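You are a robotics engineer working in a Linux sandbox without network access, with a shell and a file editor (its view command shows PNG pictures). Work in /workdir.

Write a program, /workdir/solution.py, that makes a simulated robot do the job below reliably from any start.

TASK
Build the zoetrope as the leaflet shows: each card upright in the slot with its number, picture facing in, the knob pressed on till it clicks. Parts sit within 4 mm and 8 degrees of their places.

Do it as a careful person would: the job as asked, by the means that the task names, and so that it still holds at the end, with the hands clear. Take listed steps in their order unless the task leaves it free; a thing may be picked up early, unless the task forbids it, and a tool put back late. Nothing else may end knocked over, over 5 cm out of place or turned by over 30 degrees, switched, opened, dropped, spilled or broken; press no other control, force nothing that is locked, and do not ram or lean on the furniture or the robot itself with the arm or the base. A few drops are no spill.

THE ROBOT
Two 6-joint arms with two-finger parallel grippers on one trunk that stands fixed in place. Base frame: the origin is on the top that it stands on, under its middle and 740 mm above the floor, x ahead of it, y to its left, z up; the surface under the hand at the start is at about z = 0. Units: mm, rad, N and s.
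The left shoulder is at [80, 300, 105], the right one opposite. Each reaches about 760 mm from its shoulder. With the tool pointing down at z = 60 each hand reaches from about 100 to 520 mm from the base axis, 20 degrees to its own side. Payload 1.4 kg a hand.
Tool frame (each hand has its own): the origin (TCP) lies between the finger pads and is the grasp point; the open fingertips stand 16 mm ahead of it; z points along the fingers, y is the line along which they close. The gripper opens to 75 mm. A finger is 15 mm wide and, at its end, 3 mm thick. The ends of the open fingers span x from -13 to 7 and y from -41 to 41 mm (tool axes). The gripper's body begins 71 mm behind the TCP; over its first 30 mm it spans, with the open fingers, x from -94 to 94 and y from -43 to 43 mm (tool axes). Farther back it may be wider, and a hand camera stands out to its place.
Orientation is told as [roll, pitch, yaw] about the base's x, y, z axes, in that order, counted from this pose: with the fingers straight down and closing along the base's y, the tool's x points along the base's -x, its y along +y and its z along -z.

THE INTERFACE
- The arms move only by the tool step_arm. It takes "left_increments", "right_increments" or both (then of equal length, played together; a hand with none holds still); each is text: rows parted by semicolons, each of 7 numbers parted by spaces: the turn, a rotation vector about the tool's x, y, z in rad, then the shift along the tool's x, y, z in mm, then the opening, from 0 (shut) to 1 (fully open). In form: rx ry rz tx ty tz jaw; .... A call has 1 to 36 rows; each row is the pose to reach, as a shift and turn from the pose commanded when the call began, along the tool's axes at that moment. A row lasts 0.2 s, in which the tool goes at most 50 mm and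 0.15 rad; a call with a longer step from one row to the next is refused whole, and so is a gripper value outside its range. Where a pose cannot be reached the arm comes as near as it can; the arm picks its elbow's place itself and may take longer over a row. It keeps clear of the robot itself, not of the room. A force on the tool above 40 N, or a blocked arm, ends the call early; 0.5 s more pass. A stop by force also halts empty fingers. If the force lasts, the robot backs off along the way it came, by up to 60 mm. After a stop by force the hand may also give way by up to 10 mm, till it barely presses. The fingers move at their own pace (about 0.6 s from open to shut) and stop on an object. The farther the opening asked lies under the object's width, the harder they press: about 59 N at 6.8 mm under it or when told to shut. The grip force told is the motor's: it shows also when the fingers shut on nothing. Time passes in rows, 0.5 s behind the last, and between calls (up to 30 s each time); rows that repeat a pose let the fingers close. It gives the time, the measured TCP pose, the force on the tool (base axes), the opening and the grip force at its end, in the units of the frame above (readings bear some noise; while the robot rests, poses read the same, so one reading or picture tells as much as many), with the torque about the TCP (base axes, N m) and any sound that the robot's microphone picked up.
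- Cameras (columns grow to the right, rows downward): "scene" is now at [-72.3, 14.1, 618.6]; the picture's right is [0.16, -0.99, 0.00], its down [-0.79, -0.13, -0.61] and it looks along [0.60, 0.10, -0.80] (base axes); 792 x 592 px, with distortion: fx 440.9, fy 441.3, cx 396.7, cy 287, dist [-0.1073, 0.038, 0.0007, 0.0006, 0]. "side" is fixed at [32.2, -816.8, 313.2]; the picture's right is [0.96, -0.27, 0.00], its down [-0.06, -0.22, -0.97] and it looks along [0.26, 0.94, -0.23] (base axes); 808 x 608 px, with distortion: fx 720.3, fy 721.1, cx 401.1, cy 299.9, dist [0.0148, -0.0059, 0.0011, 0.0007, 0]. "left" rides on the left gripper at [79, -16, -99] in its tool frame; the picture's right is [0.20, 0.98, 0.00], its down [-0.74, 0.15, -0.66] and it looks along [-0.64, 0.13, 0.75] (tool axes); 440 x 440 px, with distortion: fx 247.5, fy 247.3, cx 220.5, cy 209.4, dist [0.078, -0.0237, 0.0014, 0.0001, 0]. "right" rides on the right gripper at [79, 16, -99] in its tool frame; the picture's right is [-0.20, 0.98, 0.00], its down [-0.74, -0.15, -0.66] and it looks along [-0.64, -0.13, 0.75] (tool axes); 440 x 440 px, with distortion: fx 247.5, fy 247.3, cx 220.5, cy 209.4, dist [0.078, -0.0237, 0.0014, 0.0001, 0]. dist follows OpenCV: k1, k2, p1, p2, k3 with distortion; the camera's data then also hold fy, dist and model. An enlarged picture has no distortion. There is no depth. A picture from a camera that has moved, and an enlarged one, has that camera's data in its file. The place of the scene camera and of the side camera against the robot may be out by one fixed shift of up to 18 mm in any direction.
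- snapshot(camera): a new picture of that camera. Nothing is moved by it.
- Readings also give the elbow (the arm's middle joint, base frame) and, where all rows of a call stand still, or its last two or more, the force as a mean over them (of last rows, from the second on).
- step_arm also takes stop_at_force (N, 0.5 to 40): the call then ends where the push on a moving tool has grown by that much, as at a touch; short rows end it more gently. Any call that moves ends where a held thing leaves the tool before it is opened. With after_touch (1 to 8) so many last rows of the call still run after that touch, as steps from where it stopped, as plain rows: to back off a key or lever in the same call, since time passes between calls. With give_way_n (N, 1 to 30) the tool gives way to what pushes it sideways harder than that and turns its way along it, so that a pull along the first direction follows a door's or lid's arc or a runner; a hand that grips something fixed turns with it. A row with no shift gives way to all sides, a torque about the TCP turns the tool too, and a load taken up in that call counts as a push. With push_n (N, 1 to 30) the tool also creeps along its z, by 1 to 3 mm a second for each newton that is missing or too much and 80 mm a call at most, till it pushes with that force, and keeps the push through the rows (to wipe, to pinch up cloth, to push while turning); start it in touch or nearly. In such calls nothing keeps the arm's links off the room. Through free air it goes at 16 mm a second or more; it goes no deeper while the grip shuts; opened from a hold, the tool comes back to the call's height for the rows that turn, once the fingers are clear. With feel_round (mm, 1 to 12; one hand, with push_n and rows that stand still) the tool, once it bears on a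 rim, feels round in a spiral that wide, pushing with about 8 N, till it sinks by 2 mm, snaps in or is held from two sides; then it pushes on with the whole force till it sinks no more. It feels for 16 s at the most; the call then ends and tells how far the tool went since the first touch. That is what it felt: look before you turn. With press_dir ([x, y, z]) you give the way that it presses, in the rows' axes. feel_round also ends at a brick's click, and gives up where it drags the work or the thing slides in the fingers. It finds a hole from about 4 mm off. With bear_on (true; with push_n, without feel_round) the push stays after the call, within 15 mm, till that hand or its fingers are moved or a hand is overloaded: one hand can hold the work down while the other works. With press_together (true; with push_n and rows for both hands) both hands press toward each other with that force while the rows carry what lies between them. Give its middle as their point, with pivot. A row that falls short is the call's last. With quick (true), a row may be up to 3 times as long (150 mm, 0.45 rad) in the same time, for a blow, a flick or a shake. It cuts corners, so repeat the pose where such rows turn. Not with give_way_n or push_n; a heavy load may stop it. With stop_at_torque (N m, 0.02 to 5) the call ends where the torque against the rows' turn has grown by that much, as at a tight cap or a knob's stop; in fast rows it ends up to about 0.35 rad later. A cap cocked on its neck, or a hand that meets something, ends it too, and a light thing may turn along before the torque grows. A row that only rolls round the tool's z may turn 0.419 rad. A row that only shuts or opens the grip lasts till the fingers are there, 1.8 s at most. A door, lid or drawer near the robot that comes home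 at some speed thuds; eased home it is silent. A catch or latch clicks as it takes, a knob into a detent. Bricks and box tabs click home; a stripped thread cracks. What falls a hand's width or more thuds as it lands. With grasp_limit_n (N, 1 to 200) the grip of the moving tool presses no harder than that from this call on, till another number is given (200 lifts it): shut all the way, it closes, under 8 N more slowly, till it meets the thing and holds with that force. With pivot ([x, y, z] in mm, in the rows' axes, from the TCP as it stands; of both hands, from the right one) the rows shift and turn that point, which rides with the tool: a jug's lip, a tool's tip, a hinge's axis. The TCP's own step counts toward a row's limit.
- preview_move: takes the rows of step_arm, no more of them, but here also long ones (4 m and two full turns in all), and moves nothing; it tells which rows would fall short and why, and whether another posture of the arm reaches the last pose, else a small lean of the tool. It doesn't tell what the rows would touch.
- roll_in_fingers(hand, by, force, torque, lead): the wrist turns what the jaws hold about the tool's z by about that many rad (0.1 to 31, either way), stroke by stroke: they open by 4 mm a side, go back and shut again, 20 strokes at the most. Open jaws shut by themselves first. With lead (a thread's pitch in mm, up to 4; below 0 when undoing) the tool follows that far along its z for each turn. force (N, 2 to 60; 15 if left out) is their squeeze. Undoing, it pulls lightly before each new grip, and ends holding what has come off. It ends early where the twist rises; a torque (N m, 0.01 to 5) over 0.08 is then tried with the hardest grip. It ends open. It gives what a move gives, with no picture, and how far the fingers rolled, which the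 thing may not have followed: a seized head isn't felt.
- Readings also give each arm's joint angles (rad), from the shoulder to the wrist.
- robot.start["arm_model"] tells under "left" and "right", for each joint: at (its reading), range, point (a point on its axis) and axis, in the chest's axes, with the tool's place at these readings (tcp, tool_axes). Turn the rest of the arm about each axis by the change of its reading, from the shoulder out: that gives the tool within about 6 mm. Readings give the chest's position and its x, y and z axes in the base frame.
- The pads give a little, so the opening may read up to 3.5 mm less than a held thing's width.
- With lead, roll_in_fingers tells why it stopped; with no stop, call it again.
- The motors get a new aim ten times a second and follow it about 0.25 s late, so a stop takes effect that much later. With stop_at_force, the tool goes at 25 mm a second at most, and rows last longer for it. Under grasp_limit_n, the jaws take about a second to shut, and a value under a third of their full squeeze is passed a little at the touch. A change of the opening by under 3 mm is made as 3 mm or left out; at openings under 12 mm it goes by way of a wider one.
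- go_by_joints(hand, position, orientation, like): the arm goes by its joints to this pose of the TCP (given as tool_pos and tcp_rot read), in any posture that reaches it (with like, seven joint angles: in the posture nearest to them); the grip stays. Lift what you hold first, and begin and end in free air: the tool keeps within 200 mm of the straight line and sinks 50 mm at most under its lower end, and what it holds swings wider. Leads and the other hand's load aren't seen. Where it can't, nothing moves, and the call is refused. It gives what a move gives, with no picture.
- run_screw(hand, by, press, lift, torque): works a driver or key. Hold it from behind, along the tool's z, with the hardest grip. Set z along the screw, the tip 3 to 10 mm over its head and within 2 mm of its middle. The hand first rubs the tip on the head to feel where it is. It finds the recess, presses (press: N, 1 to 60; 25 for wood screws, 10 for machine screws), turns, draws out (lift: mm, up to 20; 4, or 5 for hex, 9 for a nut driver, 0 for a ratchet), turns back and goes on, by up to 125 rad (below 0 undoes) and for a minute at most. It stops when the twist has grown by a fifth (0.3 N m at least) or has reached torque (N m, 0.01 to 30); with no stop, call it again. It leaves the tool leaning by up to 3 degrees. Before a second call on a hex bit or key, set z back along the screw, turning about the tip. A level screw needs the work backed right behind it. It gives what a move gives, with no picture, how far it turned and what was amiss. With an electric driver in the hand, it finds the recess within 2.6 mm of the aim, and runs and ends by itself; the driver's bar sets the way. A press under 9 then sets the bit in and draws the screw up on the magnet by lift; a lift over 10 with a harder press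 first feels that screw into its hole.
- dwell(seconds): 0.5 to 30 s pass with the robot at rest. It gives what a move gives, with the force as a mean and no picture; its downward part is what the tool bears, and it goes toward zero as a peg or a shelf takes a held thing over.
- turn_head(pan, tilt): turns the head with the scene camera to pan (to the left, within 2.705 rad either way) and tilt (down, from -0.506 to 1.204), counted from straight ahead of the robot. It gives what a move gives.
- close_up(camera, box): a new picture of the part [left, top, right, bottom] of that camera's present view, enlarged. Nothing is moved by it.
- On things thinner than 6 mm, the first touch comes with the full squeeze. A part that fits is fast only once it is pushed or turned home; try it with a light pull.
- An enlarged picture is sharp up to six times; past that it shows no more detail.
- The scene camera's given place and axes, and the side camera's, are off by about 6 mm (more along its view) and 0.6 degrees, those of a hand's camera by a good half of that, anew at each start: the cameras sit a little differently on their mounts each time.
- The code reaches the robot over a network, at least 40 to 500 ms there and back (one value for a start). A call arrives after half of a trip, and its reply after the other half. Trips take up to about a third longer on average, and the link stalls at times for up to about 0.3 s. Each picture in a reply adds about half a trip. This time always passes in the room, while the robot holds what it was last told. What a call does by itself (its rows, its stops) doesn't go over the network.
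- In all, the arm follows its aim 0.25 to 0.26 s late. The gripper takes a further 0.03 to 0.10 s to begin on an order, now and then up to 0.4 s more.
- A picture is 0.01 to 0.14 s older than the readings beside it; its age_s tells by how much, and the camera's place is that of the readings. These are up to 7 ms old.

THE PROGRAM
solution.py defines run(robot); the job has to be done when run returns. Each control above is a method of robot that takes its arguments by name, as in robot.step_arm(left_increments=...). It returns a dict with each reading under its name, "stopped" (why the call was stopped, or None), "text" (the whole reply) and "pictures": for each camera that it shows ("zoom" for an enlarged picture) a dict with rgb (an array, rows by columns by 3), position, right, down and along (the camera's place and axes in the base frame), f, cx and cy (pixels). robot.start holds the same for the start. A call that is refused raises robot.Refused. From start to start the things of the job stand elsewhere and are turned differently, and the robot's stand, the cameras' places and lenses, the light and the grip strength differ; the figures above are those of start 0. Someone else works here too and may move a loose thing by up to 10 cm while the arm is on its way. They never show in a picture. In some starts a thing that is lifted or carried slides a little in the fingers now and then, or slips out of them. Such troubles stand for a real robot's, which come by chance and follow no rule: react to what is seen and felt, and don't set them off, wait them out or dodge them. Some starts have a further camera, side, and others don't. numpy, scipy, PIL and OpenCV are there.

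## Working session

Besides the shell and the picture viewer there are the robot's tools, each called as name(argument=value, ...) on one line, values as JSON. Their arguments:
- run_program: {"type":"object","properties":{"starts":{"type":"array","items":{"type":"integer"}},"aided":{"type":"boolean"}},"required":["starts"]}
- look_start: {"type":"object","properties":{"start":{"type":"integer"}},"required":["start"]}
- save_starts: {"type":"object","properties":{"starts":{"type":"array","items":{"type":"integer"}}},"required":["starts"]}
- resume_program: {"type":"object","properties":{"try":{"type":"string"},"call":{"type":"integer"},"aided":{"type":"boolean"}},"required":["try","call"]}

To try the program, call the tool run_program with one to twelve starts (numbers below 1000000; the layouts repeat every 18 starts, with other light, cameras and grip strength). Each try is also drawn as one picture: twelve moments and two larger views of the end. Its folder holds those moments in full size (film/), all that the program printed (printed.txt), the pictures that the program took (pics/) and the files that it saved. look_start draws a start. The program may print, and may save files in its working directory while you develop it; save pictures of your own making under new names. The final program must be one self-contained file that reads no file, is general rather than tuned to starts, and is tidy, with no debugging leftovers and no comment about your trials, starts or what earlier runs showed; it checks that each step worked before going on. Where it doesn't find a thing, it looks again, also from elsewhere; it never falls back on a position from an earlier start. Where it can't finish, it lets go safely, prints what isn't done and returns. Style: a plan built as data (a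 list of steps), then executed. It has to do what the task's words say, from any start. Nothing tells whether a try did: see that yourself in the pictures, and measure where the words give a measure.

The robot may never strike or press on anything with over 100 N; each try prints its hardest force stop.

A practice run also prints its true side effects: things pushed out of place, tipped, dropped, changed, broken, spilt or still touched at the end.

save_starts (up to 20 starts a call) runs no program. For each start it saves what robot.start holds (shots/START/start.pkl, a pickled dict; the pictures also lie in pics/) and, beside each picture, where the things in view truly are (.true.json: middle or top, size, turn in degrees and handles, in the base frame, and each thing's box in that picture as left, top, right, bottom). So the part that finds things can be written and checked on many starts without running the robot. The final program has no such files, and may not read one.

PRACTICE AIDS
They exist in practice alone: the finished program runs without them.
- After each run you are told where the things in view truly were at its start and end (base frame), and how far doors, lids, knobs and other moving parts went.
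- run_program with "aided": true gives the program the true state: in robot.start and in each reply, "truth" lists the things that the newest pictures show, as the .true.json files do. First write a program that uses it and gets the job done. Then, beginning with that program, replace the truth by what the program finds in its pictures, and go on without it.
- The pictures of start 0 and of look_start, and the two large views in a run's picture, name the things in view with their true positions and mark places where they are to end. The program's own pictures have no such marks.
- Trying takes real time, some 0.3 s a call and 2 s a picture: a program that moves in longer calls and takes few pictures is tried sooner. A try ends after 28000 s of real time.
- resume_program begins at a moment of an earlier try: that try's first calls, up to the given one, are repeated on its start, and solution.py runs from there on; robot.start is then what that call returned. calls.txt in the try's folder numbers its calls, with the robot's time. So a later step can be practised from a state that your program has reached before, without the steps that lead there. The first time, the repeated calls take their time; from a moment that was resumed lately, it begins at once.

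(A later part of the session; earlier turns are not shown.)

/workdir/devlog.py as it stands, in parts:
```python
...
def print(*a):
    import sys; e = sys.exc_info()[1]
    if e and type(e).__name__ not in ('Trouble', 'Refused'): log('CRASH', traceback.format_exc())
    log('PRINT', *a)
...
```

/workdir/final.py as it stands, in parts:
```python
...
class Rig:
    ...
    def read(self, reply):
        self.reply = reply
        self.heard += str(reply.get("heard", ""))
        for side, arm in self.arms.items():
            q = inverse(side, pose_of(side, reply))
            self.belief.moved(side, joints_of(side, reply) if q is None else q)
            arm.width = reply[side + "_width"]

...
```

View /workdir/v/m.png

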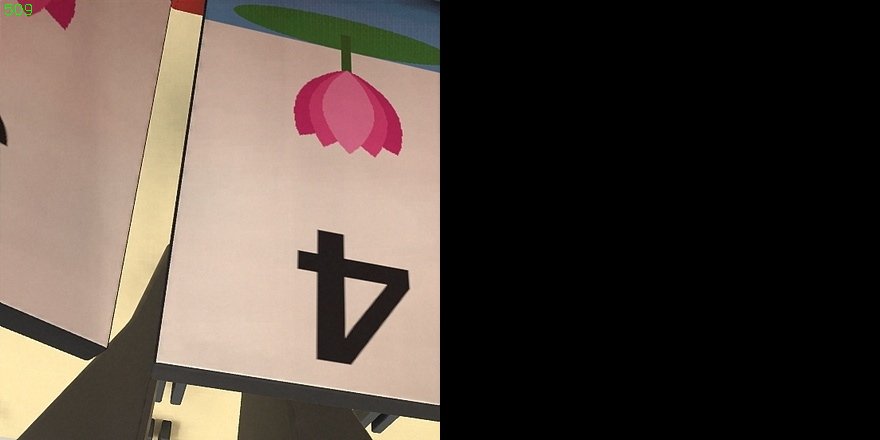

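```bash
cd /workdir && md5sum solution.py final.py bak/solution_067.py && python3 -c "import ast;ast.parse(open('solution.py').read());print('parses')" && wc -l solution.py && grep -nE "open\(|pickle|imwrite|truth|np\.load|np\.save" solution.py | head; ls -d */ ; ls -d */067_* */068_* 2>/dev/null | wc -l
```

```text
8a75e009133bca7365c1c71ea2a9daaa  solution.py
8a75e009133bca7365c1c71ea2a9daaa  final.py
8a75e009133bca7365c1c71ea2a9daaa  bak/solution_067.py
parses
2773 solution.py
bak/
pics/
runs/
shots/
src/
start0/
v/
24
```

```bash
cd /workdir && for d in $(ls -d */067_* */068_* 2>/dev/null); do if [ -f $d/printed.txt ]; then echo "== $d"; cat $d/printed.txt | cut -c1-200 | head -12; fi; done
```

```text
== runs/067_start108000
== runs/067_start108001
== runs/067_start108002
== runs/067_start108003
stand card 10 in its slot: the card 10 doesn't go into its slot
== runs/067_start108006
press the knob on till it clicks: the right arm has no clear way
== runs/067_start108007
== runs/067_start108010
stand card 12 in its slot: the card 12 is not where it was
== runs/067_start108011
== runs/067_start108013
== runs/067_start108014
stand card 12 in its slot: the card 2 is not where it was
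== runs/067_start108016
put the ring over the cards: the ring is not where it was
== runs/067_start108017
== runs/068_start108004
== runs/068_start108005
== runs/068_start108008
put the collar on the spindle: the right arm stopped: stopped in row 7 (right hand): the held thing left the tool; the commanded pose is now the measured one
== runs/068_start108009
== runs/068_start108012
== runs/068_start108015
== runs/068_start234567
put the disc on the spindle: the left arm stopped: stopped in row 5 (left hand): the held thing left the tool; the commanded pose is now the measured one
== runs/068_start345683
stand card 5 in its slot: the card 5 doesn't go into its slot
== runs/068_start456791
put the collar on the spindle: the right arm stopped: stopped in row 4 (right hand): the held thing left the tool; the commanded pose is now the measured one
put the sleeve on the spindle: the fingers don't get round the sleeve that way
== runs/068_start567910
stand card 12 in its slot: the card 12 is not where it was
== runs/068_start678902
== runs/068_start789018
press the knob on till it clicks: the right arm has no clear way
```

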